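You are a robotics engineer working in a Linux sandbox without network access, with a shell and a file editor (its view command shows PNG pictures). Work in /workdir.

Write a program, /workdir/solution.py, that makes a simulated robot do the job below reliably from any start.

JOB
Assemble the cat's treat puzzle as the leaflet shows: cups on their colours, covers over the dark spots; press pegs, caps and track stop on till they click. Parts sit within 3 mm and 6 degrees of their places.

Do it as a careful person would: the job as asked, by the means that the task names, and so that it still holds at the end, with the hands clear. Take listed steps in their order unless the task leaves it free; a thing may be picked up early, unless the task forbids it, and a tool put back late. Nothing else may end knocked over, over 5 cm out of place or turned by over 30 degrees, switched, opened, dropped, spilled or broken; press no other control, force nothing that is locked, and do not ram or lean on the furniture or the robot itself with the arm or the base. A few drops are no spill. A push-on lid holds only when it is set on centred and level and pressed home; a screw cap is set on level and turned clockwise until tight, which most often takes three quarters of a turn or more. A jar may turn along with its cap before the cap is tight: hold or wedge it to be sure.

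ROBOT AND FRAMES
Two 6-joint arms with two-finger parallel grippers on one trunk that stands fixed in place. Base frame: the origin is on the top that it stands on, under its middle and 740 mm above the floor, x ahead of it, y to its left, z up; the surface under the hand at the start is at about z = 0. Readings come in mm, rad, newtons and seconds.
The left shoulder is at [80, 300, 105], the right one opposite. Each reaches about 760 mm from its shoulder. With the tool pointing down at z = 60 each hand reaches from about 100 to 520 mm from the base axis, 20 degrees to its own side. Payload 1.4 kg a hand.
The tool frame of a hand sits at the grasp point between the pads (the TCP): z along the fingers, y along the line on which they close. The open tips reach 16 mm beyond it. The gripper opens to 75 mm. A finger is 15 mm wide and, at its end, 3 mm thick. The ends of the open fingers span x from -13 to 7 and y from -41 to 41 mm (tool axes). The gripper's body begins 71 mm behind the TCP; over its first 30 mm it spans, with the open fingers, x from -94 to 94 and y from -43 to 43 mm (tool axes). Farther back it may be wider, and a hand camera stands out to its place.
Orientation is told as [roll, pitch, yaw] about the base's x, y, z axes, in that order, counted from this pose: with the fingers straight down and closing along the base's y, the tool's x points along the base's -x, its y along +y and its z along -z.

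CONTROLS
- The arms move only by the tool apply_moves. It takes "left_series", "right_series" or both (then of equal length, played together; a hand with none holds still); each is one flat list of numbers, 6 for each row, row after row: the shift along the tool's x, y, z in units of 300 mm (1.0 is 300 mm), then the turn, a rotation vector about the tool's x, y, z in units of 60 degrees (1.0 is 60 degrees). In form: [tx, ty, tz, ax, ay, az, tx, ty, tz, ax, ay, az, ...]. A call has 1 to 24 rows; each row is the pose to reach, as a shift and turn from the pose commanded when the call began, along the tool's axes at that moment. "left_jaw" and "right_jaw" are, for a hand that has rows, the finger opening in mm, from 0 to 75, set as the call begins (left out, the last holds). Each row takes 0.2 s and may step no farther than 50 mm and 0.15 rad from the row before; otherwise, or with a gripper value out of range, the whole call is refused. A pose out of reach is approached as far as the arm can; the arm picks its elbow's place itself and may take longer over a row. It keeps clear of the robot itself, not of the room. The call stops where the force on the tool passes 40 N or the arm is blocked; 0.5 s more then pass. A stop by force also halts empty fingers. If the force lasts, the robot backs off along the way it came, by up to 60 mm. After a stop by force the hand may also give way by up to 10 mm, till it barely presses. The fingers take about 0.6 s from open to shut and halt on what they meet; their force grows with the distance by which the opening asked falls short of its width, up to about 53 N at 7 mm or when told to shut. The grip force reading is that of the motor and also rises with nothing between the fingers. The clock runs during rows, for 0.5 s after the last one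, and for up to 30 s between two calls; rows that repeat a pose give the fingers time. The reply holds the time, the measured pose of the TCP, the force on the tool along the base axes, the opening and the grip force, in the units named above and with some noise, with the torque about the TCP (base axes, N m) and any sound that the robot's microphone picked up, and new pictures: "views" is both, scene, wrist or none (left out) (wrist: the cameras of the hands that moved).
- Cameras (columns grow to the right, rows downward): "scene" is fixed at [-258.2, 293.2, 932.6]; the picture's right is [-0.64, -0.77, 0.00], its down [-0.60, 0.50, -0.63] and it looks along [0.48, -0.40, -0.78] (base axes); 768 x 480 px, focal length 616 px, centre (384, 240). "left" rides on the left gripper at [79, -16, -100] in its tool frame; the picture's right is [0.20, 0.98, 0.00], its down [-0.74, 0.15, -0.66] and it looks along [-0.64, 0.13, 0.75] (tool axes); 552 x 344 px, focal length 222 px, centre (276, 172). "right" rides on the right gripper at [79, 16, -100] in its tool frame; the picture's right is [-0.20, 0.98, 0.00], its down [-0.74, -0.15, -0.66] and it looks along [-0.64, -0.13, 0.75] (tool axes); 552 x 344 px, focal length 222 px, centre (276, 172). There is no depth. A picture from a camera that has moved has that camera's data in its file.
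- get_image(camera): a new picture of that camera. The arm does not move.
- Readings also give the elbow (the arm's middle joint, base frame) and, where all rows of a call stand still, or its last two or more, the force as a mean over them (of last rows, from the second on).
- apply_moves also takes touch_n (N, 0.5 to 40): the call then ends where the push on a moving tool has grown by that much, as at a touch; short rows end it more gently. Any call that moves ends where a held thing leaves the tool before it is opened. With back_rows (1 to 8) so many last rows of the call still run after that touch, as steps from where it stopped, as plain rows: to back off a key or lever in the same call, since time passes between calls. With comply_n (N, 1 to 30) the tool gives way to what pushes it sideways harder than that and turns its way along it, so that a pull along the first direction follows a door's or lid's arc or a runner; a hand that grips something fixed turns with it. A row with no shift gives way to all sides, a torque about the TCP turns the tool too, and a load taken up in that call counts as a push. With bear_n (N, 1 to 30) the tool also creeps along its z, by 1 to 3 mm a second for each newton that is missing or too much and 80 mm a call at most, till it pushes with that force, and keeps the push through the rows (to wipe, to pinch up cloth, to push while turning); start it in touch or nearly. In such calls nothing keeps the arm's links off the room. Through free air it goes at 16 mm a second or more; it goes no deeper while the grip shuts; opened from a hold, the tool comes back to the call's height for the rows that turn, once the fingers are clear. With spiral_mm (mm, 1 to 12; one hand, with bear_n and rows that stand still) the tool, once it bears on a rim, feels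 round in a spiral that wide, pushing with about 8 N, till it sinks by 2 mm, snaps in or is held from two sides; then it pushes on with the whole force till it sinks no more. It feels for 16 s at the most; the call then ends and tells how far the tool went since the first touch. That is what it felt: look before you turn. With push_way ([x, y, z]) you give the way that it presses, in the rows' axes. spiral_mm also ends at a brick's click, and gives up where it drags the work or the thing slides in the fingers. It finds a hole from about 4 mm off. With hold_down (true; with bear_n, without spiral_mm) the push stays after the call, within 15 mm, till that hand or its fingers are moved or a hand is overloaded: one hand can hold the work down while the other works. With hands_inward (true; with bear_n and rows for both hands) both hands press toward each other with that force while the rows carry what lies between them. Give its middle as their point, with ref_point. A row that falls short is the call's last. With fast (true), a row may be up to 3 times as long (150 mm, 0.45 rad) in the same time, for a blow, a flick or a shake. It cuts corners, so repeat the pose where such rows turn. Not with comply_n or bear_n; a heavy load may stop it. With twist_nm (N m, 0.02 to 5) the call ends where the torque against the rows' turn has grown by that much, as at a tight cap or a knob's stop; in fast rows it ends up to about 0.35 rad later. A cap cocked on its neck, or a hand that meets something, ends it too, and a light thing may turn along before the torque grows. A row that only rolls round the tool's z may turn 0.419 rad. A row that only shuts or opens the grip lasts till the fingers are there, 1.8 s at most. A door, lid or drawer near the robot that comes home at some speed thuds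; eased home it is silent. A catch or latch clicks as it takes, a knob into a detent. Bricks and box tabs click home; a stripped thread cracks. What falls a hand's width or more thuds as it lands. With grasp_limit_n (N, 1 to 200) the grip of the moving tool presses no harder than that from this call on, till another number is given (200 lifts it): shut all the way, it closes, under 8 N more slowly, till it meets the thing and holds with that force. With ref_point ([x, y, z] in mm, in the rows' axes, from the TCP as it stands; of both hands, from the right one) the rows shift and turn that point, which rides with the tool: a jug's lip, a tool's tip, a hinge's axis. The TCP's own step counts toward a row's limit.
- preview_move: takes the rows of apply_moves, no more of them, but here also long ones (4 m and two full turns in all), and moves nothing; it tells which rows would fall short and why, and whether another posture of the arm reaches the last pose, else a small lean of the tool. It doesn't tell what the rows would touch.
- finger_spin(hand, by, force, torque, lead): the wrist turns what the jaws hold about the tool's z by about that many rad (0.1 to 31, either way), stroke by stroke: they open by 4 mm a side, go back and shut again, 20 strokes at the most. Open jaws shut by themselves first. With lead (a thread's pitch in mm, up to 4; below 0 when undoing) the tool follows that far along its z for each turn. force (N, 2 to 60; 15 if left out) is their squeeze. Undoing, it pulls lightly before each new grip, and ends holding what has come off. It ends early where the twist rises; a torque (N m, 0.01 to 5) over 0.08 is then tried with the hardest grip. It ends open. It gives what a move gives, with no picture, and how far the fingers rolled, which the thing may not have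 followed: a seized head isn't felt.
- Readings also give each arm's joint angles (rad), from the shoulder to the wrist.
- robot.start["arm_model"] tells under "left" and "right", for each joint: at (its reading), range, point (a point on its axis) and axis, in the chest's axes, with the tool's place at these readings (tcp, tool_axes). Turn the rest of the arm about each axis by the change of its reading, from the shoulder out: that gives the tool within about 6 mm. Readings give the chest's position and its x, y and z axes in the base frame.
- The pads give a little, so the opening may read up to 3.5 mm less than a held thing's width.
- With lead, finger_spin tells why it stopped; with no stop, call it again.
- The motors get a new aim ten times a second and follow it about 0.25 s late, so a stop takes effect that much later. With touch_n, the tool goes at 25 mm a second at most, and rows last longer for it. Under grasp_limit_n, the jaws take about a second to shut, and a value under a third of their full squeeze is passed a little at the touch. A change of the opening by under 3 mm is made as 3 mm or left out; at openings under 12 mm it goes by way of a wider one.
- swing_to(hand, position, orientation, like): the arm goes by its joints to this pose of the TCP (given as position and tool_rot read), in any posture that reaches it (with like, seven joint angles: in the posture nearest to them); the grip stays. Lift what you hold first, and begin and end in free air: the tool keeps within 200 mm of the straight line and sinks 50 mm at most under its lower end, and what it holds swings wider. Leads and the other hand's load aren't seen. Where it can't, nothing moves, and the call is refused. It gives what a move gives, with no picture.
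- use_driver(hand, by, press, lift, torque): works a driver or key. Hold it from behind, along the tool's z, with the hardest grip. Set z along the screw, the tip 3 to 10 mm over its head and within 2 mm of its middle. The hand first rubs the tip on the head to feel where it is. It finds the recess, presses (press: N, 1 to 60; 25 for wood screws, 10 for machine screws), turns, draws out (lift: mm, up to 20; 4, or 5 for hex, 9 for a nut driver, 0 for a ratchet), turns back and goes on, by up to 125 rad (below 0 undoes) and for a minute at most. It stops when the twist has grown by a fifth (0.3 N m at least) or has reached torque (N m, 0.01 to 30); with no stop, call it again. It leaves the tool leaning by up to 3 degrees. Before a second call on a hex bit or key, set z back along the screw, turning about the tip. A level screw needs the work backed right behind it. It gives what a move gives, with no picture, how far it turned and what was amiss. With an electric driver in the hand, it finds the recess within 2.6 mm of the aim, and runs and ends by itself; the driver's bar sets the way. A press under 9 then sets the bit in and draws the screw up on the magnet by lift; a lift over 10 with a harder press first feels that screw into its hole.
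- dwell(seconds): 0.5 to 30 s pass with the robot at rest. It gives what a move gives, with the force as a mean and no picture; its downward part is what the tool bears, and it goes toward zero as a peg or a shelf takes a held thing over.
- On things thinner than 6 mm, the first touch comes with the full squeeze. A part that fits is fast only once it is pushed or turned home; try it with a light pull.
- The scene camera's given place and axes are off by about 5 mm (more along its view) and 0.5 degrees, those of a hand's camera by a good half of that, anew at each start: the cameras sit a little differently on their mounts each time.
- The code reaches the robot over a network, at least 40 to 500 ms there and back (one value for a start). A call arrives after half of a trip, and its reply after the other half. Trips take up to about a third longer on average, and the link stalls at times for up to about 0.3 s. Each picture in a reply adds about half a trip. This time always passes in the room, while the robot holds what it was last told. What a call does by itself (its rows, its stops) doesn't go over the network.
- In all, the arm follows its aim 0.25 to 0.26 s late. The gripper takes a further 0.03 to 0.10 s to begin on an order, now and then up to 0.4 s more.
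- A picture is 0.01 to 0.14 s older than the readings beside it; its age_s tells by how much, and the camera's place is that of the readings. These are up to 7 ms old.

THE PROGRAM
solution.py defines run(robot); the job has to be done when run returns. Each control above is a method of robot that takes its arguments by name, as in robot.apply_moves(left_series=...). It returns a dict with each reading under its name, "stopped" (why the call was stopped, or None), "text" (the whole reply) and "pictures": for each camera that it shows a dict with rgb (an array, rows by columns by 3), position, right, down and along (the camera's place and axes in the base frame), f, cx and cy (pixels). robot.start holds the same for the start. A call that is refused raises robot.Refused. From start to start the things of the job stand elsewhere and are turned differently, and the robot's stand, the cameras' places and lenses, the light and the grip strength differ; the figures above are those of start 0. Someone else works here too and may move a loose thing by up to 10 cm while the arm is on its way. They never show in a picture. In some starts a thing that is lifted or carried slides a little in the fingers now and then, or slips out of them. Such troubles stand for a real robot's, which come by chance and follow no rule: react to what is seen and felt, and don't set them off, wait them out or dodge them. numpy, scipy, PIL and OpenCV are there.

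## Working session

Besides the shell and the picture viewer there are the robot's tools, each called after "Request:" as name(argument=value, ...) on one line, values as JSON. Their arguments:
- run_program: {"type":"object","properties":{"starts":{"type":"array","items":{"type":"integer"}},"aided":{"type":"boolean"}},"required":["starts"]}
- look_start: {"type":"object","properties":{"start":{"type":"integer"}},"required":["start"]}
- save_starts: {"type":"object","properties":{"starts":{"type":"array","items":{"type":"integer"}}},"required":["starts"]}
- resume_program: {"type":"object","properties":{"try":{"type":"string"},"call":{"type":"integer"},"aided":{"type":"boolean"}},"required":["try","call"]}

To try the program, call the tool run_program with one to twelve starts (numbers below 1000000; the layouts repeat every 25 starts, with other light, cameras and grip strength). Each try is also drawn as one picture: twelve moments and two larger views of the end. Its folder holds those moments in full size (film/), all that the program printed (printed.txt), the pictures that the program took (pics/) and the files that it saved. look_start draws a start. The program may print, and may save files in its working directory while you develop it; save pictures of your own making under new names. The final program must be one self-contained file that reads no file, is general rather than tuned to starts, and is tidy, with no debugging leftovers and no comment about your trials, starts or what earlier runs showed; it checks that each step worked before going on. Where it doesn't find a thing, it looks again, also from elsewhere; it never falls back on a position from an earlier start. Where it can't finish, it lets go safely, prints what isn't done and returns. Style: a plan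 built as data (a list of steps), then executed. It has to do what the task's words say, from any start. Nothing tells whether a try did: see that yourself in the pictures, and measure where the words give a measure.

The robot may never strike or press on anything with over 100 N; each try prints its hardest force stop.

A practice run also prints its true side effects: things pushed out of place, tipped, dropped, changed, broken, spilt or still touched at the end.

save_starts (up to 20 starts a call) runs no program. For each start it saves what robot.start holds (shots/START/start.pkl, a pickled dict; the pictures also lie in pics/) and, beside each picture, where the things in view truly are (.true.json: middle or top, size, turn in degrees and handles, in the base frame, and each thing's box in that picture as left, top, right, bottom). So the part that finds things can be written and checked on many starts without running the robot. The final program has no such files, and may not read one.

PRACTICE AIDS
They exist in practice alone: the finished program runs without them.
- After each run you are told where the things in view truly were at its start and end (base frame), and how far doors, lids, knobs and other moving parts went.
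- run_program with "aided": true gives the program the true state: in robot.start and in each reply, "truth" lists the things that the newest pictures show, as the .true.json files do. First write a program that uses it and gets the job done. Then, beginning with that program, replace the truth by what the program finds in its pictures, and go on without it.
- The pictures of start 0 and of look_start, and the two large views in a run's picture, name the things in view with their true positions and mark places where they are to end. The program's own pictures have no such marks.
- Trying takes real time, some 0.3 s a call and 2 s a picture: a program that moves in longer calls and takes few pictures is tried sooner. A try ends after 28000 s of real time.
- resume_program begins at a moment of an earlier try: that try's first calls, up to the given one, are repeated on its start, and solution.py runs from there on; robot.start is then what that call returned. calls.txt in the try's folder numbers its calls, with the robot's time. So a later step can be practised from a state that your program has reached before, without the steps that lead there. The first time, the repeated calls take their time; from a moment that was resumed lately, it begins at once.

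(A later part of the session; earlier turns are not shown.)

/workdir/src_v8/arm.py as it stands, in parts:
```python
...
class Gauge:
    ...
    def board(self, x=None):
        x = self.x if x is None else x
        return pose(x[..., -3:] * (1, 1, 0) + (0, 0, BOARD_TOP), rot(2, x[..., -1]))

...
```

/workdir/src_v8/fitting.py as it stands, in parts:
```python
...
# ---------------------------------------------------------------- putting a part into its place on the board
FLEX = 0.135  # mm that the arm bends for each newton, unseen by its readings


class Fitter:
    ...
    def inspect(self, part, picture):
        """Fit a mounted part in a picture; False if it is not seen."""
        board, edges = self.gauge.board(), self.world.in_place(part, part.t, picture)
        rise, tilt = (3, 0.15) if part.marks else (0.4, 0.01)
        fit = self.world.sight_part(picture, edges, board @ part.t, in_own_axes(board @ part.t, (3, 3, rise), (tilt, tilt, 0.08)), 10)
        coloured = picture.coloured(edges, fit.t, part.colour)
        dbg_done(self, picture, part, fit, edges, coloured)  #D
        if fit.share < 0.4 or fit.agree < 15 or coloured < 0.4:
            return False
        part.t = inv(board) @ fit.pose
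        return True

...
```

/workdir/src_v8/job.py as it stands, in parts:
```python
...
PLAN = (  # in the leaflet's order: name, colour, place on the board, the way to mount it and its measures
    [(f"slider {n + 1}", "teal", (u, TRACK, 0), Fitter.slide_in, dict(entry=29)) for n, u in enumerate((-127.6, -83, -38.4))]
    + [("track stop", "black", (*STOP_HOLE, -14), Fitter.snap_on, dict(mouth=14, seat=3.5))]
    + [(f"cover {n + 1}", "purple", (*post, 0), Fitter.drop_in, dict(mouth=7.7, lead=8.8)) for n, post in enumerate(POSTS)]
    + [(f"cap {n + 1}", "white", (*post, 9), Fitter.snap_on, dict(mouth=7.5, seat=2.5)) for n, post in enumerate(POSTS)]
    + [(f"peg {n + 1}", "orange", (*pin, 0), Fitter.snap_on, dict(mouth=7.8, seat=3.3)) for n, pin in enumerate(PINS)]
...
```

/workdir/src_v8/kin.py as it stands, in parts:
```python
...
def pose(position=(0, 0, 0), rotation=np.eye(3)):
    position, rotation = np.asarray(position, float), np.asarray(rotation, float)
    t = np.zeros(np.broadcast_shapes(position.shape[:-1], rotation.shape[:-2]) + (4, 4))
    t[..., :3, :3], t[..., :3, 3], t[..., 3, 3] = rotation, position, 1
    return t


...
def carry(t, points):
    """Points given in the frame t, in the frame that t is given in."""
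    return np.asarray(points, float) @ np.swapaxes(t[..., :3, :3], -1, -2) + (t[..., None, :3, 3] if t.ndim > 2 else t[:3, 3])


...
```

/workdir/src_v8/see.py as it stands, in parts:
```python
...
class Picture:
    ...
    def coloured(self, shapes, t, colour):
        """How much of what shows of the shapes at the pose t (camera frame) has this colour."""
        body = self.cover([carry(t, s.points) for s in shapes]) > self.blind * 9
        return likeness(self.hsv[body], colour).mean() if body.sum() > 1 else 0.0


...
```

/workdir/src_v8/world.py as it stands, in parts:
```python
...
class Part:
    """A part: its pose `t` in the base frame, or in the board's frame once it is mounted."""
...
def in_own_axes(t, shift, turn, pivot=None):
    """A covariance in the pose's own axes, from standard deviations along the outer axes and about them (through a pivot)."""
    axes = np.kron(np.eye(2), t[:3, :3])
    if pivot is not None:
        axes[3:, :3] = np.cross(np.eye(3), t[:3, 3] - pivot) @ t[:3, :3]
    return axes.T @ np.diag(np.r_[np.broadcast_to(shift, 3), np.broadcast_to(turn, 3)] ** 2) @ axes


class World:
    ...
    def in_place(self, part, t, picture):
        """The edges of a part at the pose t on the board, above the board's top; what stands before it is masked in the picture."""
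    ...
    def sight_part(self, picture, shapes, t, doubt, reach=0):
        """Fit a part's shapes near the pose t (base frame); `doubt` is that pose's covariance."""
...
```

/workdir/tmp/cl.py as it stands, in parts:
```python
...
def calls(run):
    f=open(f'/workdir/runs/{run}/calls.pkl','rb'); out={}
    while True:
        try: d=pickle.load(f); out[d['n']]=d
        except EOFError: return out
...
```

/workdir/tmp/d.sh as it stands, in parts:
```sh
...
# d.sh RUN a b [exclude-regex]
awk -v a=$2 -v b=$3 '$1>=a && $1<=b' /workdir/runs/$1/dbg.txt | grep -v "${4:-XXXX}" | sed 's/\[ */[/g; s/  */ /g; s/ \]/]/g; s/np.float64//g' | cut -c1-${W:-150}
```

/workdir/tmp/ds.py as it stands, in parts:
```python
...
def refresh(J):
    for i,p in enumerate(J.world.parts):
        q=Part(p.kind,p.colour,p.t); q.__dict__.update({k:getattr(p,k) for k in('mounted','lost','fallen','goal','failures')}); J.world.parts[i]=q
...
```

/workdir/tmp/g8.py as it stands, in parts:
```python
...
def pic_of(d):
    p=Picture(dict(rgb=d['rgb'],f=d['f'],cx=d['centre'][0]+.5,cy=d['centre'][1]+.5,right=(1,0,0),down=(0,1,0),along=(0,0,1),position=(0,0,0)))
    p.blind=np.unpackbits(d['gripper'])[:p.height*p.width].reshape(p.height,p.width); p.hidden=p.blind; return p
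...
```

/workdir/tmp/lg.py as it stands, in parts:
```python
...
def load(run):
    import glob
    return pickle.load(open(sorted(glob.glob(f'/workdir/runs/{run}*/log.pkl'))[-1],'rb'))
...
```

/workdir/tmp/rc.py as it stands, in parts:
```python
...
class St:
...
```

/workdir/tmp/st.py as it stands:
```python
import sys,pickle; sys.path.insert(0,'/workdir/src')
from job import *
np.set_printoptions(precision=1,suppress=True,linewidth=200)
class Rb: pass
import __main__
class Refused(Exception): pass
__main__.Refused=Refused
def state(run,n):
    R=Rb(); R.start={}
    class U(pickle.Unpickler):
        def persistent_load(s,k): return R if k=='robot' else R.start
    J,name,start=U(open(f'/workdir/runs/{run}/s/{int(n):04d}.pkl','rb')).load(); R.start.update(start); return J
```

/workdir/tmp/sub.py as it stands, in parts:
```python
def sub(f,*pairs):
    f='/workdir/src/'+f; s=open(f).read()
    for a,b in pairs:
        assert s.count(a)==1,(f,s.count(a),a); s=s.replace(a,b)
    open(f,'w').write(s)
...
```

```bash
cd /workdir/tmp; cat sub.py; cat g8.py | head -20; cat ds.py; python - <<'E'
from sub import *
sub('/workdir/src/fitting.py',('''        """Fit a mounted part in a picture; False if it is not seen."""
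''','''        """Fit a mounted part in a picture, also where its track or its post lets it stray to; False if it is not seen."""
'''),('''        fit = self.world.sight_part(picture, edges, board @ part.t, in_own_axes(board @ part.t, (3, 3, rise), (tilt, tilt, 0.08)), 10)
''','''        fit, *others = [self.world.sight_part(picture, edges, t, in_own_axes(t, (3, 3, rise), (tilt, tilt, 0.08)), 10)
                        for t in board @ part.t @ np.array([np.eye(4), *STRAYS.get(part.kind, ())])]
        fit = max([fit] + [other for other in others if other.share > max(fit.share + 0.12, 0.55)], key=lambda f: f.agree)
'''),('''unseen by its readings
''','''unseen by its readings
STRAYS = {"slider": [pose((u, 0, 0)) for u in (-18, -9, 9, 18)], "cover": [pose(rotation=rot(2, deg(turn))) for turn in range(-90, 91, 12)]}
'''))
E
cat > insp.py <<'E'
"offline inspect on kept done pictures; arg: runs glob"
from rc import *
import fitting,collections
res=collections.defaultdict(list)
for run in sys.argv[1:]:
  for rd in sorted(glob.glob(f'/workdir/runs/{run}*')):
    r=rd.split('/')[-1]; S=sorted(int(g[-8:-4]) for g in glob.glob(rd+'/s/*.pkl'))
    for f in sorted(glob.glob(rd+'/k/*_done.pkl')):
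        d=pickle.load(open(f,'rb')); n=int(f[-13:-9])
        if d['kind'] not in('slider','cover'): continue
        J=state(r,max(k for k in S if k<n)); refresh(J); J.world.gauge.board=lambda x=None,B=d['board']: B if x is None or x.ndim==1 else np.broadcast_to(B,x.shape[:-1]+(4,4))
        t=inv(d['board'])@d['guess']
        J.world.parts=[q for q in J.world.parts if q.mounted and not(q.kind==d['kind'] and np.linalg.norm((q.t-t)[:3,3])<12)]
        def go(t,strays):
            p=pic_of(d); p.stance=St(J,d); P=Part(d['kind'],d['colour'],t.copy()); P.mounted=True; P.goal=t
            keep=fitting.STRAYS; fitting.STRAYS=keep if strays else {}
            ok=J.fitter.inspect(P,p); fitting.STRAYS=keep; return ok,P
        ok0,P0=go(t,0); ok1,P1=go(t,1); e=np.linalg.norm(carry(P0.t,P0.grip)-carry(P1.t,P1.grip))
        if ok0!=ok1 or e>.5: print(r,n,d['kind'],'changed',ok0,ok1,'%.1f'%e)
        if not ok1: continue
        for a in ([-15,-7,6,12] if d['kind']=='slider' else [-50,-20,10,33]):
            t2=P1.t@(pose((a,0,0)) if d['kind']=='slider' else pose(rotation=rot(2,deg(a))))
            for s in (0,1):
                ok,P=go(t2,s); e=np.linalg.norm(carry(P.t,P.grip)-carry(P1.t,P1.grip))
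                res[d['kind'],a,s].append('ok' if ok and e<1.5 else 'wrong' if ok else 'unseen')
for k in sorted(res): print(k,dict(collections.Counter(res[k])))
E
time python insp.py 039 040_start135 2>&1 | tail -40
```

```text
def sub(f,*pairs):
    f='/workdir/src/'+f; s=open(f).read()
    for a,b in pairs:
        assert s.count(a)==1,(f,s.count(a),a); s=s.replace(a,b)
    open(f,'w').write(s)
def cut(f,a,b,new):
    f='/workdir/src/'+f; s=open(f).read(); i=s.index(a); j=s.index(b,i) if b else len(s)
    open(f,'w').write(s[:i]+new+s[j:])
from st import *
import glob
def pic_of(d):
    p=Picture(dict(rgb=d['rgb'],f=d['f'],cx=d['centre'][0]+.5,cy=d['centre'][1]+.5,right=(1,0,0),down=(0,1,0),along=(0,0,1),position=(0,0,0)))
    p.blind=np.unpackbits(d['gripper'])[:p.height*p.width].reshape(p.height,p.width); p.hidden=p.blind; return p
if __name__=='__main__':
  R={}
  for f in sorted(glob.glob('/workdir/runs/02[2356]_*/k/*_part.pkl')):
    d=pickle.load(open(f,'rb')); p=pic_of(d); P=Part(d['kind'],d['colour']); t=d['t']
    sp=in_own_axes(t,1.5,0.02)
    a=fit_outline(p,P.shapes,t,sp,(2,2),hidden=p.blind); b=fit_outline(p,P.edges,t,sp,(2,2),hidden=p.blind)
    body=p.cover([carry(t,s.points) for s in P.edges])>p.blind*9
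    col=likeness(p.hsv[body],P.colour).mean() if body.sum()>1 else 0
    R.setdefault(d['colour'],[]).append((a.share,b.share,col,a.agree))
    if a.share<.62 or col<.5: print(f[14:-9],d['colour'],'%.2f %.2f %.2f'%(a.share,b.share,col),a.agree)
  for k,v in R.items(): print(k,len(v),np.round(np.percentile(v,[3,20,50],axis=0).T,2).tolist())
"dataset of search pictures after drops: cases(prefix) -> (run,n,name,J,pictures,truth)"
from st import *
from cl import calls
import glob,json,re,os
COL={s[0]:s[1] for s in PLAN}
def index(run):
    return [(f,json.load(open(f))) for f in sorted(glob.glob(f'/workdir/runs/{run}/pics/*t.json'))]
def picture_at(J,run,C,n,I):
    d=C[n]; o=d['o']; h='left' if 'left_series' in d['args'] else 'right'
    arm=J.world.arms[h]; arm.read=joints_for(h,read_pose(o,h)); arm.slack=np.zeros(6); arm.opening=o[h+'_opening']
    T=read_pose(o,h); want=carry(T,(79,-16 if h=='left' else 16,-100))
    c=[(np.linalg.norm(np.array(j['position'])-want)+abs(int(os.path.basename(f).split('_')[0])-n)*.002,f,j) for f,j in I if h in f]
    e,f,j=min(c,key=lambda x:x[0]); assert e<4,e
    arm.reply=dict(o,pictures={h:dict(j,rgb=cv2.imread(f[:-4]+'png')[...,::-1].copy())})
    p=J.world.picture(arm); J.world.sight_board(p); return p
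def refresh(J):
    for i,p in enumerate(J.world.parts):
        q=Part(p.kind,p.colour,p.t); q.__dict__.update({k:getattr(p,k) for k in('mounted','lost','fallen','goal','failures')}); J.world.parts[i]=q
def cases(prefix,key='INJECT',most=5):
    for d in sorted(glob.glob('/workdir/runs/'+prefix+'*')):
        run=d.split('/')[-1]; C=calls(run); I=index(run); L=open(d+'/dbg.txt').read().split('\n'); S=sorted(int(f[-8:-4]) for f in glob.glob(d+'/s/*.pkl'))
        name=None
        for i,l in enumerate(L):
            if '=====' in l: name=re.search('===== (.*) clock',l).group(1); n0=int(l.split()[0])
            if key in l:
                n=int(l.split()[0]); J=state(run,n0); refresh(J); col=COL[name]; kind=KIND_OF[col]
                ns=[]
                for m in L[i+1:]:
                    if '=====' in m: break
                    if ' search ' in m and int(m.split()[0]) not in ns and C[int(m.split()[0])]['args'].get('views'): ns.append(int(m.split()[0]))
                    if ' take ' in m and ns and len(ns)>=most: break
                    if ' grasp ' in m: break
                ns=ns[:most]
                if not ns: continue
                known=[carry(J.world.gauge.board(),p.middle()) if p.mounted else p.middle() for p in J.world.parts if p.kind==kind]
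                T=[t for k in range(n+1,min(n+120,max(C))) for t in (C[k]['o'].get('truth') or []) if kind in t['name'] and (kind!='cup' or col in t['name']) and C[k]['args'].get('views')
                   and all(np.linalg.norm((np.array(t['centre'])-q)[:2])>14 for q in known)]
                yield run,n,name,J,[picture_at(J,run,C,k,I) for k in ns],T[0] if T else None
if __name__=='__main__':
    for run,n,name,J,P,t in cases('030'):
        B=J.world.gauge.board(); col=COL[name]
        S=[p for pic in P for p in spot(J.world,pic,[col],True)]
        F=tally(S,col,[p for p in J.world.loose()])
        c=np.array(t['centre']) if t else np.zeros(3)
        print(run[-2:],n,name,len(P),carry(inv(B),c).round() if t else None,t and t['tilt'],' '.join('%s%.2f'%('*' if np.linalg.norm(p.middle()-c)<25 else '',p.worth) for p in F[:4]))
Traceback (most recent call last):
  File "/workdir/tmp/insp.py", line 18, in <module>
    ok0,P0=go(t,0); ok1,P1=go(t,1); e=np.linalg.norm(carry(P0.t,P0.grip)-carry(P1.t,P1.grip))
           ~~^^^^^
  File "/workdir/tmp/insp.py", line 16, in go
    keep=fitting.STRAYS; fitting.STRAYS=keep if strays else {}
         ^^^^^^^^^^^^^^
AttributeError: module 'fitting' has no attribute 'STRAYS'Traceback (most recent call last):
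  File "<stdin>", line 2, in <module>
  File "/workdir/tmp/sub.py", line 2, in sub
    f='/workdir/src/'+f; s=open(f).read()
                           ~~~~^^^
FileNotFoundError: [Errno 2] No such file or directory: '/workdir/src//workdir/src/fitting.py'

real	0m0.678s
user	0m0.768s
sys	0m0.089s
```

```bash
cd /workdir/tmp; python - <<'E'
from sub import *
sub('fitting.py',('''        """Fit a mounted part in a picture; False if it is not seen."""
''','''        """Fit a mounted part in a picture, also where its track or its post lets it stray to; False if it is not seen."""
'''),('''        fit = self.world.sight_part(picture, edges, board @ part.t, in_own_axes(board @ part.t, (3, 3, rise), (tilt, tilt, 0.08)), 10)
''','''        fit, *others = [self.world.sight_part(picture, edges, t, in_own_axes(t, (3, 3, rise), (tilt, tilt, 0.08)), 10)
                        for t in board @ part.t @ np.array([np.eye(4), *STRAYS.get(part.kind, ())])]
        fit = max([fit] + [other for other in others if other.share > max(fit.share + 0.12, 0.55)], key=lambda f: f.agree)
'''),('''unseen by its readings
''','''unseen by its readings
STRAYS = {"slider": [pose((u, 0, 0)) for u in (-18, -9, 9, 18)], "cover": [pose(rotation=rot(2, deg(turn))) for turn in range(-90, 91, 12)]}
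'''))
E
time python insp.py 039 040_start135 2>&1 | tail -40
```

```text
Traceback (most recent call last):
  File "/workdir/tmp/insp.py", line 18, in <module>
    ok0,P0=go(t,0); ok1,P1=go(t,1); e=np.linalg.norm(carry(P0.t,P0.grip)-carry(P1.t,P1.grip))
           ~~^^^^^
  File "/workdir/tmp/insp.py", line 17, in go
    ok=J.fitter.inspect(P,p); fitting.STRAYS=keep; return ok,P
  File "/workdir/src/fitting.py", line 134, in inspect
    dbg_done(self, picture, part, fit, edges, coloured)  #D
    ~~~~~~~~^^^^^^^^^^^^^^^^^^^^^^^^^^^^^^^^^^^^^^^^^^^
  File "/workdir/src/debug.py", line 91, in dbg_done
    dbg('DONE %d/%d c%.2f'%(fit.agree,fit.seen,col),carry(inv(B)@fit.pose,part.grip)-carry(part.goal,part.grip),_true(part,_centre(part,B@part.t),part.goal) if _S.robot.truth else '')
                                                                                                                                                                ^^^^^^^^^^^^^^
AttributeError: 'NoneType' object has no attribute 'truth'
real	0m0.740s
user	0m0.878s
sys	0m0.064s
```

```bash
cd /workdir/tmp; sed -i 's/^res=collections/fitting.dbg_done=lambda *a:None\nres=collections/' insp.py; time python insp.py 039 040_start135 2>&1 | tail -40
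```

```text
040_start135 1055 cover changed False True 19.0
040_start135 1058 cover changed False True 19.1
040_start135 1061 cover changed False True 19.3
040_start135 1064 cover changed False True 19.1
040_start135 1067 cover changed False True 19.4
040_start135 1070 cover changed False True 19.2
('cover', -50, 0) {'unseen': 32, 'wrong': 1}
('cover', -50, 1) {'ok': 33}
('cover', -20, 0) {'wrong': 21, 'unseen': 12}
('cover', -20, 1) {'ok': 32, 'unseen': 1}
('cover', 10, 0) {'ok': 22, 'wrong': 11}
('cover', 10, 1) {'ok': 33}
('cover', 33, 0) {'wrong': 13, 'unseen': 20}
('cover', 33, 1) {'ok': 33}
('slider', -15, 0) {'unseen': 5, 'wrong': 37}
('slider', -15, 1) {'ok': 39, 'wrong': 3}
('slider', -7, 0) {'ok': 35, 'wrong': 7}
('slider', -7, 1) {'ok': 35, 'wrong': 7}
('slider', 6, 0) {'ok': 40, 'wrong': 2}
('slider', 6, 1) {'ok': 39, 'wrong': 3}
('slider', 12, 0) {'wrong': 35, 'unseen': 4, 'ok': 3}
('slider', 12, 1) {'ok': 41, 'wrong': 1}
real	2m13.558s
user	2m13.160s
sys	0m2.164s
```

```bash
cd /workdir/tmp; cat > insp2.py <<'E'
from rc import *
import fitting,collections
R=[]
for run in sys.argv[1:]:
  for rd in sorted(glob.glob(f'/workdir/runs/{run}*')):
    r=rd.split('/')[-1]; S=sorted(int(g[-8:-4]) for g in glob.glob(rd+'/s/*.pkl'))
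    for f in sorted(glob.glob(rd+'/k/*_done.pkl')):
        d=pickle.load(open(f,'rb')); n=int(f[-13:-9])
        if d['kind'] not in('slider',): continue
        J=state(r,max(k for k in S if k<n)); refresh(J); J.world.gauge.board=lambda x=None,B=d['board']: B if x is None or x.ndim==1 else np.broadcast_to(B,x.shape[:-1]+(4,4))
        t=inv(d['board'])@d['guess']; B=d['board']
        J.world.parts=[q for q in J.world.parts if q.mounted and not(q.kind==d['kind'] and np.linalg.norm((q.t-t)[:3,3])<12)]
        for a in (0,-15,-11,-7,-4,4,7,12,15):
            t2=t@pose((a,0,0)); p=pic_of(d); p.stance=St(J,d); P=Part(d['kind'],d['colour'],t2); P.mounted=True
            edges=J.world.in_place(P,t2,p); row=[]
            for u in (0,-18,-12,-6,6,12,18):
                g=B@t2@pose((u,0,0)); F=J.world.sight_part(p,edges,g,in_own_axes(g,(3,3,.4),(.01,.01,.08)),10)
                row.append((F.share,F.agree,p.coloured(edges,F.t,'teal'),*(inv(B)@F.pose-t)[:2,3]))
            R.append((r,n,a,np.array(row)))
pickle.dump(R,open('insp2.pkl','wb'))
E
time python insp2.py 039 037 ; cat > insp3.py <<'E'
import pickle,numpy as np,collections
R=pickle.load(open('insp2.pkl','rb')); ref={(r,n):row[0,3] for r,n,a,row in R if a==0}
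for m in (1,.12,.08,.05,.03,0):
    c=collections.Counter(); 
    for r,n,a,row in R:
        k=max([0]+[i for i in range(1,7) if row[i,0]>max(row[0,0]+m,.55)],key=lambda i:row[i,0])
        bad=abs(row[k,3]-ref[r,n])>1.5; c[a]+=bad
        if bad and m==.05: print(r,n,a,k,np.round(row[:,0],2),np.round(row[:,3],0))
    print(m,len(ref),dict(c))
E
python insp3.py
```

```text
1 66 {0: np.int64(0), -15: np.int64(66), -11: np.int64(54), -7: np.int64(5), -4: np.int64(1), 4: np.int64(1), 7: np.int64(1), 12: np.int64(59), 15: np.int64(66)}
0.12 66 {0: np.int64(0), -15: np.int64(3), -11: np.int64(7), -7: np.int64(3), -4: np.int64(1), 4: np.int64(1), 7: np.int64(1), 12: np.int64(2), 15: np.int64(0)}
0.08 66 {0: np.int64(0), -15: np.int64(2), -11: np.int64(5), -7: np.int64(4), -4: np.int64(1), 4: np.int64(1), 7: np.int64(1), 12: np.int64(1), 15: np.int64(0)}
039_start129 598 -15 2 [0.6  0.53 0.71 0.37 0.68 0.69 0.65] [-20. -27. -26. -16.  -2.  -0.  -0.]
039_start129 598 -11 0 [0.62 0.5  0.54 0.63 0.66 0.66 0.66] [ -2. -26. -22. -21.  -1.  -0.   0.]
039_start130 562 -7 0 [0.71 0.44 0.51 0.55 0.7  0.7  0.46] [ -2. -29. -21. -18.   0.   0.   5.]
039_start130 562 -4 0 [0.71 0.54 0.52 0.72 0.7  0.68 0.4 ] [ -2. -22. -20.  -2.   0.   0.  16.]
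039_start131 629 -11 0 [0.78 0.67 0.69 0.7  0.73 0.78 0.77] [ -1. -30. -29. -18.  -1.   1.   1.]
037_start125 630 -7 6 [0.72 0.45 0.64 0.66 0.75 0.8  0.8 ] [ 0. 21. 20. 19. -1. -0. -2.]
037_start126 77 -15 4 [0.4  0.45 0.45 0.51 0.77 0.75 0.75] [-20. -29. -22. -16.  -1.   0.   0.]
037_start126 591 7 0 [0.75 0.45 0.79 0.8  0.39 0.6  0.53] [ -2.   9.  -0.  -1. -19. -23. -24.]
0.05 66 {0: np.int64(0), -15: np.int64(2), -11: np.int64(2), -7: np.int64(2), -4: np.int64(1), 4: np.int64(0), 7: np.int64(1), 12: np.int64(0), 15: np.int64(0)}
0.03 66 {0: np.int64(0), -15: np.int64(2), -11: np.int64(1), -7: np.int64(2), -4: np.int64(1), 4: np.int64(2), 7: np.int64(0), 12: np.int64(0), 15: np.int64(0)}
0 66 {0: np.int64(0), -15: np.int64(2), -11: np.int64(0), -7: np.int64(2), -4: np.int64(1), 4: np.int64(2), 7: np.int64(0), 12: np.int64(0), 15: np.int64(0)}
real	1m58.841s
user	1m59.319s
sys	0m0.916s
```

```bash
cd /workdir/tmp; python - <<'E'
from sub import *
sub('fitting.py',('other.share > max(fit.share + 0.12, 0.55)], key=lambda f: f.agree)','other.share > max(fit.share + 0.05, 0.55)], key=lambda f: f.share)'),
('(-18, -9, 9, 18)','(-18, -12, -6, 6, 12, 18)'))
E
time python insp.py 039 040_start135 040_start136 2>&1 | tail -30
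```

```text
039_start130 99 slider changed True True 0.7
039_start131 109 slider changed True True 1.1
040_start135 1055 cover changed False True 19.0
040_start135 1058 cover changed False True 19.1
040_start135 1061 cover changed False True 19.3
040_start135 1064 cover changed False True 19.2
040_start135 1067 cover changed False True 19.4
040_start135 1070 cover changed False True 19.2
040_start136 138 slider changed True True 1.4
040_start136 964 slider changed True True 2.1
('cover', -50, 0) {'unseen': 36, 'wrong': 1}
('cover', -50, 1) {'ok': 37}
('cover', -20, 0) {'wrong': 23, 'unseen': 14}
('cover', -20, 1) {'ok': 36, 'unseen': 1}
('cover', 10, 0) {'ok': 25, 'wrong': 12}
('cover', 10, 1) {'ok': 37}
('cover', 33, 0) {'wrong': 15, 'unseen': 22}
('cover', 33, 1) {'ok': 37}
('slider', -15, 0) {'unseen': 4, 'wrong': 47}
('slider', -15, 1) {'ok': 48, 'wrong': 3}
('slider', -7, 0) {'ok': 42, 'wrong': 9}
('slider', -7, 1) {'ok': 48, 'wrong': 3}
('slider', 6, 0) {'ok': 48, 'wrong': 3}
('slider', 6, 1) {'ok': 48, 'wrong': 3}
('slider', 12, 0) {'wrong': 42, 'unseen': 6, 'ok': 3}
('slider', 12, 1) {'ok': 49, 'wrong': 2}
real	2m32.086s
user	2m31.635s
sys	0m2.459s
```

```bash
cd /workdir/tmp; cat > insp4.py <<'E'
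from rc import *
import fitting
fitting.dbg_done=lambda F,pic,part,fit,e,c: print('   share %.2f'%fit.share,fit.agree,(inv(F.gauge.board())@fit.pose)[:2,3])
for r,n in (('039_start130',99),('039_start131',109),('040_start136',138),('040_start136',964)):
    rd='/workdir/runs/'+r; S=sorted(int(g[-8:-4]) for g in glob.glob(rd+'/s/*.pkl')); d=pickle.load(open(f'{rd}/k/{n:04d}_done.pkl','rb'))
    J=state(r,max(k for k in S if k<n)); refresh(J); J.world.gauge.board=lambda x=None,B=d['board']: B if x is None or x.ndim==1 else np.broadcast_to(B,x.shape[:-1]+(4,4))
    t=inv(d['board'])@d['guess']; J.world.parts=[q for q in J.world.parts if q.mounted and not(q.kind==d['kind'] and np.linalg.norm((q.t-t)[:3,3])<12)]
    b=[x for x in d['truth'] if 'board' in x['name']][0]; B=pose((*b['centre'][:2],30),rot(2,deg(b['yaw'])))
    print(r,n,'guess',t[:2,3],'true',[carry(inv(B),x['centre'])[:2] for x in d['truth'] if 'slider' in x['name'] and x['centre'][2]>40])
    for s in (0,1):
        p=pic_of(d); p.stance=St(J,d); P=Part(d['kind'],d['colour'],t.copy()); P.mounted=True; P.goal=t
        keep=fitting.STRAYS; fitting.STRAYS=keep if s else {}; J.fitter.inspect(P,p); fitting.STRAYS=keep
E
python insp4.py
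```

```text
039_start130 99 guess [-38.29 -63.66] true [array([-82.12, -63.58]), array([-128.12,  -62.77]), array([-38.11, -63.34])]
   share 0.80 83 [-38.61 -62.38]
   share 0.88 82 [-38.34 -63.05]
039_start131 109 guess [-38.55 -64.64] true [array([-127.,  -64.]), array([-82., -64.]), array([-38., -65.])]
   share 0.86 89 [-39.35 -65.79]
   share 0.96 85 [-38.65 -64.95]
040_start136 138 guess [-37.84 -64.13] true [array([-129.,  -64.]), array([-40., -64.]), array([-84., -64.])]
   share 0.72 92 [-39.06 -64.86]
   share 0.78 104 [-40.46 -64.94]
040_start136 964 guess [-82.41 -64.03] true [array([-129.,  -64.]), array([-40., -65.]), array([-84., -64.])]
   share 0.68 98 [-83.2  -64.04]
   share 0.76 112 [-85.14 -64.88]
```

```bash
cd /workdir/tmp; cat fin.py; cat cl.py; cat > tl.py <<'E'
import sys,glob,collections,numpy as np
sys.argv=sys.argv[:1]
from cl import calls
from st import *
H=collections.defaultdict(collections.Counter)
for rd in sorted(glob.glob('/workdir/runs/0[34]*')):
    run=rd.split('/')[-1]
    try: C=calls(run)
    except Exception as e: continue
    last={}
    for n in sorted(C):
        T=C[n]['o'].get('truth') or []
        b=[t for t in T if 'board' in t['name']]
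        if b: B=pose((*b[0]['centre'][:2],30),rot(2,deg(b[0]['yaw'])))
        for t in T:
            k=[k for k in('peg','cap','stop') if k in t['name']]
            if not k: continue
            c=carry(inv(B),t['centre'])
            for s in PLAN:
                if KIND_OF[s[1]]==k[0] and np.linalg.norm(c[:2]-s[2][:2])<4 and c[2]<s[2][2]+{'peg':18.5,'cap':9,'stop':21}[k[0]]+3.5: last[s[0]]=(k[0],t['tilt'],c[2],n)
    for name,(k,tilt,z,n) in last.items():
        H[k][tilt]+=1
        if tilt>=3: print(run,name,tilt,z,n)
for k in H: print(k,sorted(H[k].items()))
E
python tl.py
```

```text
"fin.py RUN-prefix: last true errors of each goal (aided runs)"
from cl import *
from job import PLAN,Part,KIND_OF
import glob,re
for d in sorted(glob.glob('/workdir/runs/'+sys.argv[1]+'*')):
    run=d.split('/')[-1]; C=calls(run); B=None; last={}
    for n,c in C.items():
        T=c['o'].get('truth') or []
        for t in T:
            if 'board' in t['name']: B=pose((*t['centre'][:2],30),rot(2,deg(t['yaw']))); by=t['yaw']
        for name,col,place,_,_ in PLAN:
            k=KIND_OF[col]; P=Part(k,col); g=np.add(place,(23*(k=='cover'),0,P.length/2))
            for t in T:
                if k in t['name'] and B is not None:
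                    e=carry(inv(B),t['centre'])-g
                    if np.linalg.norm(e[:2])<15: last[name]=(e,(t['yaw']-by+90)%180-90 if not P.round else t['tilt'])
    out=[]
    for name,(e,a) in last.items():
        if np.linalg.norm(e[:2])>1.9 or abs(e[2])>1.2 or abs(a)>2.5: out.append(f'{name} {e} {a}')
    s=open(d+'/dbg.txt').read()
    print(run,len(last),'calls',len(C),'aimed',s.count('aimed'),'troubles',s.count('TROUBLE'),'|',' ; '.join(out))
import sys,pickle; sys.path.insert(0,'/workdir/src')
from arm import *
np.set_printoptions(precision=1,suppress=True,linewidth=200)
def calls(run):
    f=open(f'/workdir/runs/{run}/calls.pkl','rb'); out={}
    while True:
        try: d=pickle.load(f); out[d['n']]=d
        except EOFError: return out
if __name__=='__main__':
    C=calls(sys.argv[1]); kind=sys.argv[4] if len(sys.argv)>4 else None
    for n in range(int(sys.argv[2]),int(sys.argv[3])+1):
        d=C[n]; o=d['o']; h='left' if any(k.startswith('left') for k in d['args']) or d['args'].get('hand')=='left' else 'right'
        T=[t for t in o.get('truth') or [] if kind and kind in t['name']]
        t=min(T,key=lambda t:np.linalg.norm(np.array(t['centre'])-o[h+'_position'])) if T else None
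        b=[t for t in o.get('truth') or [] if 'board' in t['name']]
        print(n,h[0],len(d['args'].get(h+'_series',[]))//6,np.array(o[h+'_position']),np.degrees(o[h+'_tool_rot']),'F',np.array(o[h+'_ft_force']),'q',np.round(joints_for(h,read_pose(o,h)),2).tolist() if n==int(sys.argv[2]) else '',o[h+'_opening'],(t['centre'],t['tilt']) if t else '',b[0]['centre'][:2] if b else '')
033_start116 peg 6 4 19.0 864
035_start118 peg 5 5 20.0 745
037_start127 peg 2 4 20.0 633
037_start127 peg 3 4 20.0 633
040_start135 peg 2 4 19.0 1073
040_start138 peg 3 5 20.0 955
stop [(0, 39)]
cap [(0, 79)]
peg [(0, 80), (1, 69), (2, 14), (4, 4), (5, 2)]
```

```bash
cd /workdir/tmp; show(){ awk -v s="===== $2 " 'index($0,s)&&!d{p=1;d=1;next} /=====/{p=0} p' ../runs/$1/dbg.txt | grep -v "board\|take\|part \|table\|down at" | tail -${3:-14} | sed 's/\[ */[/g; s/  */ /g; s/ \]/]/g; s/np.float64//g' | cut -c1-130; echo; }; show 040_start138 "peg 3" 16; show 040_start135 "peg 2" 16; show 037_start127 "peg 2"; show 037_start127 "peg 3"; show 035_start118 "peg 5"; show 033_start116 "peg 6"
```

```text
602 press 39 [-0.9 -4.5 -5.2] [2.3, -1.2, 33.8] 0 true [157.1 99.2 -40.5] t94
603 press 43 [-0.9 -4.8 -5.8] [0.5, -0.5, 35.0] 0 true [157.1 99.2 -40.5] t94
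606 held 16/24 [-0.2 0. -0.2] [0. 0.1 0.] 
607 held 17/24 [-0.2 0. -0.2] [0. 0.1 0.] 
608 held 16/24 [-0.2 0. -0.2] [0. 0.1 0.] 
613 aimed [1. 1.4] [0.5 -0.6 3.9] tilt 1.3 bias [-0.2 0.6 -0.8]
614 sink [0.4 -0.4 3.2] true [158.1 99.1 -40.5] t94
615 held 14/24 [-0.2 0. -0.2] [0. 0.1 0.] 
615 in [0.4 -0.7 4.] true [158.1 99.1 -40.5] t94
616 press 12 [0.1 -1.1 2.6] [2.3, 0.2, 5.7] 0 true [158.1 99.1 -40.5] t94
617 press 19 [0. -1.5 1.8] [0.3, -0.3, 13.4] 0 true [158.1 99.1 -40.5] t94
618 press 25 [-0. -2.2 -0.] [-0.2, 1.1, 17.7] 0 true [158.1 99.1 -40.5] t94
619 press 30 [0. -4. -1.7] [1.5, 1.1, 23.5] 0 true [158.1 99.1 -40.5] t94
620 !! right joints allow a turn about the tool's z of: [2.618, -1.571] / heard: snap
620 press 35 [-0.1 -4.4 -3.3] [0.2, -0.9, 26.9] 1 true [158.1 99.1 -40.5] t94
623 DONE 36/46 c0.98 [-0.4 0.8 0.] true [158.1 99.1 -40.5] t94

520 held 33/33 [-0. -0. 0.] [0. 0. -0.] 
527 grasp [-0.1 0.8 0.8] opening 16.2 59.9
528 held 21/21 [-0. -0. -0.] [-0. -0. -0.] 
529 held 21/21 [-0. -0. -0.] [-0. -0. -0.] 
530 held 22/22 [-0. -0. -0.] [-0. -0. -0.] 
532 aimed [-0.2 -0.2] [0.4 0.7 11.5] tilt 0.4 bias [0. 0. 0.]
533 sink [0.6 -0.1 5.9] true [0.6 -1. 7.5] t1
534 sink [0.6 0.1 4.4] stirred true [0.6 -1. 5.5] t1
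535 held 22/22 [-0.1 -0. -0.] [-0. -0. 0.] 
535 in [0.4 0.3 4.7] true [0.6 -1. 5.5] t1
536 press 12 [1.2 0.4 3.5] [1.7, -0.6, 10.7] 0 true [0.6 -1. 5.5] t1
537 press 19 [1.9 0. 1.7] [1.8, 0.5, 15.0] 0 true [0.6 -1. 4.5] t1
538 press 25 [1.8 -0.2 0.] [0.7, 0.2, 21.3] 0 true [0.6 -1. 3.5] t1
539 !! right joints allow a turn about the tool's z of: [1.047, -3.142] / heard: snap
539 press 30 [1.3 -1.8 -4.7] [0.7, 0.7, 24.4] 1 true [-0.4 -1. 0.5] t1
542 DONE 41/44 c0.95 [-0. 0.4 -0.] true [-0.4 -1. 0.5] t1

323 aimed [-0.2 -0.2] [0.6 1.3 12.3] tilt 0.1 bias [0. 0. 0.]
324 sink [-0.3 1.3 7.3] true [-0.3 2.8 8.5] t1
325 sink [-0.3 1.6 7.2] stirred true [-0.3 2.8 8.5] t2
327 held 22/23 [-0.1 0. -0.] [-0. -0.1 -0.] 
332 aimed [0.2 0.2] [1.3 1.5 13.1] tilt 0.1 bias [0. 0. -0.1]
333 sink [0.9 0.8 6.1] true [2.7 1.8 6.5] t9
334 sink [1. 0.9 4.4] stirred true [2.7 1.8 4.5] t10
335 held 16/23 [0.1 0. 0.1] [-0. 0. 0.] 
335 in [1.5 0.2 4.4] true [2.7 1.8 4.5] t10
336 press 12 [1.8 -0.7 3.7] [-0.9, 0.2, 7.9] 0 true [2.7 1.8 4.5] t10
337 press 19 [1.8 -1. 2.5] [-0.8, -0.1, 14.6] 0 true [2.7 1.8 3.5] t10
338 !! left joints allow a turn about the tool's z of: [1.396, -2.793] / heard: snap
338 press 25 [1.6 -1.2 -0.9] [1.8, -2.0, 19.6] 1 true [1.7 1.8 1.5] t8
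341 DONE 33/42 c0.96 [3.5 2.3 0.1] true [1.7 1.8 1.5] t8

370 grasp [-0.1 -0.3 -0.3] opening 15.8 52.0
371 held 23/23 [0.1 0. 0.3] [0. -0.1 0.] 
372 held 22/23 [0. 0. 0.1] [0. -0.1 0.] 
373 held 21/23 [0.1 -0. 0.1] [0. -0.1 -0.] 
378 aimed [-0.2 -0.2] [-0.5 1. 11.6] tilt 0.2 bias [0. 0. 0.]
379 sink [-0.7 0.4 5.7] true [-2.3 2.1 6.5] t9
380 sink [-0.3 0.7 3.6] stirred true [-1.3 2.1 4.5] t9
381 held 15/23 [0.1 -0. 0.1] [0. 0. -0.] 
381 in [-0.9 1.2 3.8] true [-1.3 2.1 4.5] t9
382 press 12 [-2. 1.6 3.1] [1.0, -1.5, 10.0] 0 true [-1.3 2.1 4.5] t9
383 press 19 [-2.7 1.6 2.2] [0.6, -1.9, 15.2] 0 true [-1.3 2.1 3.5] t9
384 !! left joints allow a turn about the tool's z of: [3.316, -0.873] / heard: snap
384 press 25 [-2.7 1. -1.1] [1.9, -3.1, 20.5] 1 true [-1.3 2.1 1.5] t8
387 DONE 29/42 c0.96 [0.1 0.9 -0.] true [-1.3 2.1 1.5] t8

505 grasp [-0.5 -0.2 -0.9] opening 16.1 53.6
506 held 23/23 [-0.2 -0. -0.1] [-0. -0.1 -0.] 
507 held 20/23 [0. -0. 0.1] [-0. -0. -0.] 
508 held 19/23 [0.1 -0. 0.1] [-0. -0.1 -0.] 
513 aimed [-0.2 -0.2] [0.2 0.2 11.2] tilt 0.0 bias [0. 0. 0.]
514 sink [0.2 -0.7 5.1] true [1.8 1. 6.5] t8
515 sink [0.4 -0.3 3.9] true [1.8 1. 6.5] t8
516 held 9/22 [-0.1 -0. -0.] [0. -0. -0.] 
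516 in [0.7 -0.5 4.6] true [1.8 1. 6.5] t8
517 press 12 [-0.6 -0.5 3.1] [2.2, -1.1, 10.0] 0 true [1.8 1. 5.5] t8
518 press 19 [-0.8 -1. 0.6] [1.8, 0.5, 15.2] 0 true [1.8 1. 3.5] t8
519 !! right joints allow a turn about the tool's z of: [3.84, -0.524] / heard: snap
519 press 25 [-1.7 -1.4 -2.9] [1.3, -0.4, 20.5] 1 true [1.8 1. 0.5] t7
522 DONE 30/45 c0.82 [3.7 -0.2 -0.] true [1.8 1. 0.5] t7

659 grasp [-1. 2.2 0.] opening 16.7 56.4
660 held 24/25 [0.8 -0. 0.6] [0. -0. -0.] 
661 held 22/25 [0. 0. 0.] [0. -0. 0.] 
662 held 23/25 [0. 0. -0.] [0. 0. 0.] 
663 aimed [-0.2 -0.2] [-0.1 0.9 11.1] tilt 0.3 bias [0. 0. 0.]
664 sink [0.4 0.1 5.2] true [-0.2 1.7 6.5] t3
665 sink [0.5 0.3 4.9] true [-0.2 1.7 6.5] t3
666 held 24/25 [0. -0. 0.] [0. 0. -0.] 
666 in [0.4 0.5 5.2] true [-0.2 1.7 6.5] t3
667 press 12 [1.4 -0.1 4.1] [-0.2, -0.7, 8.2] 0 true [-0.2 1.7 5.5] t3
668 press 19 [2.1 -0.2 1.8] [2.2, 1.5, 15.2] 0 true [-0.2 1.7 3.5] t4
669 !! right joints allow a turn about the tool's z of: [0.524, -3.665] / heard: snap
669 press 25 [2. -1.3 -1.8] [-0.7, -0.9, 20.0] 1 true [-0.2 1.7 0.5] t4
672 DONE 36/44 c1.00 [0.4 0.7 -0.] true [-0.2 1.7 0.5] t4
```

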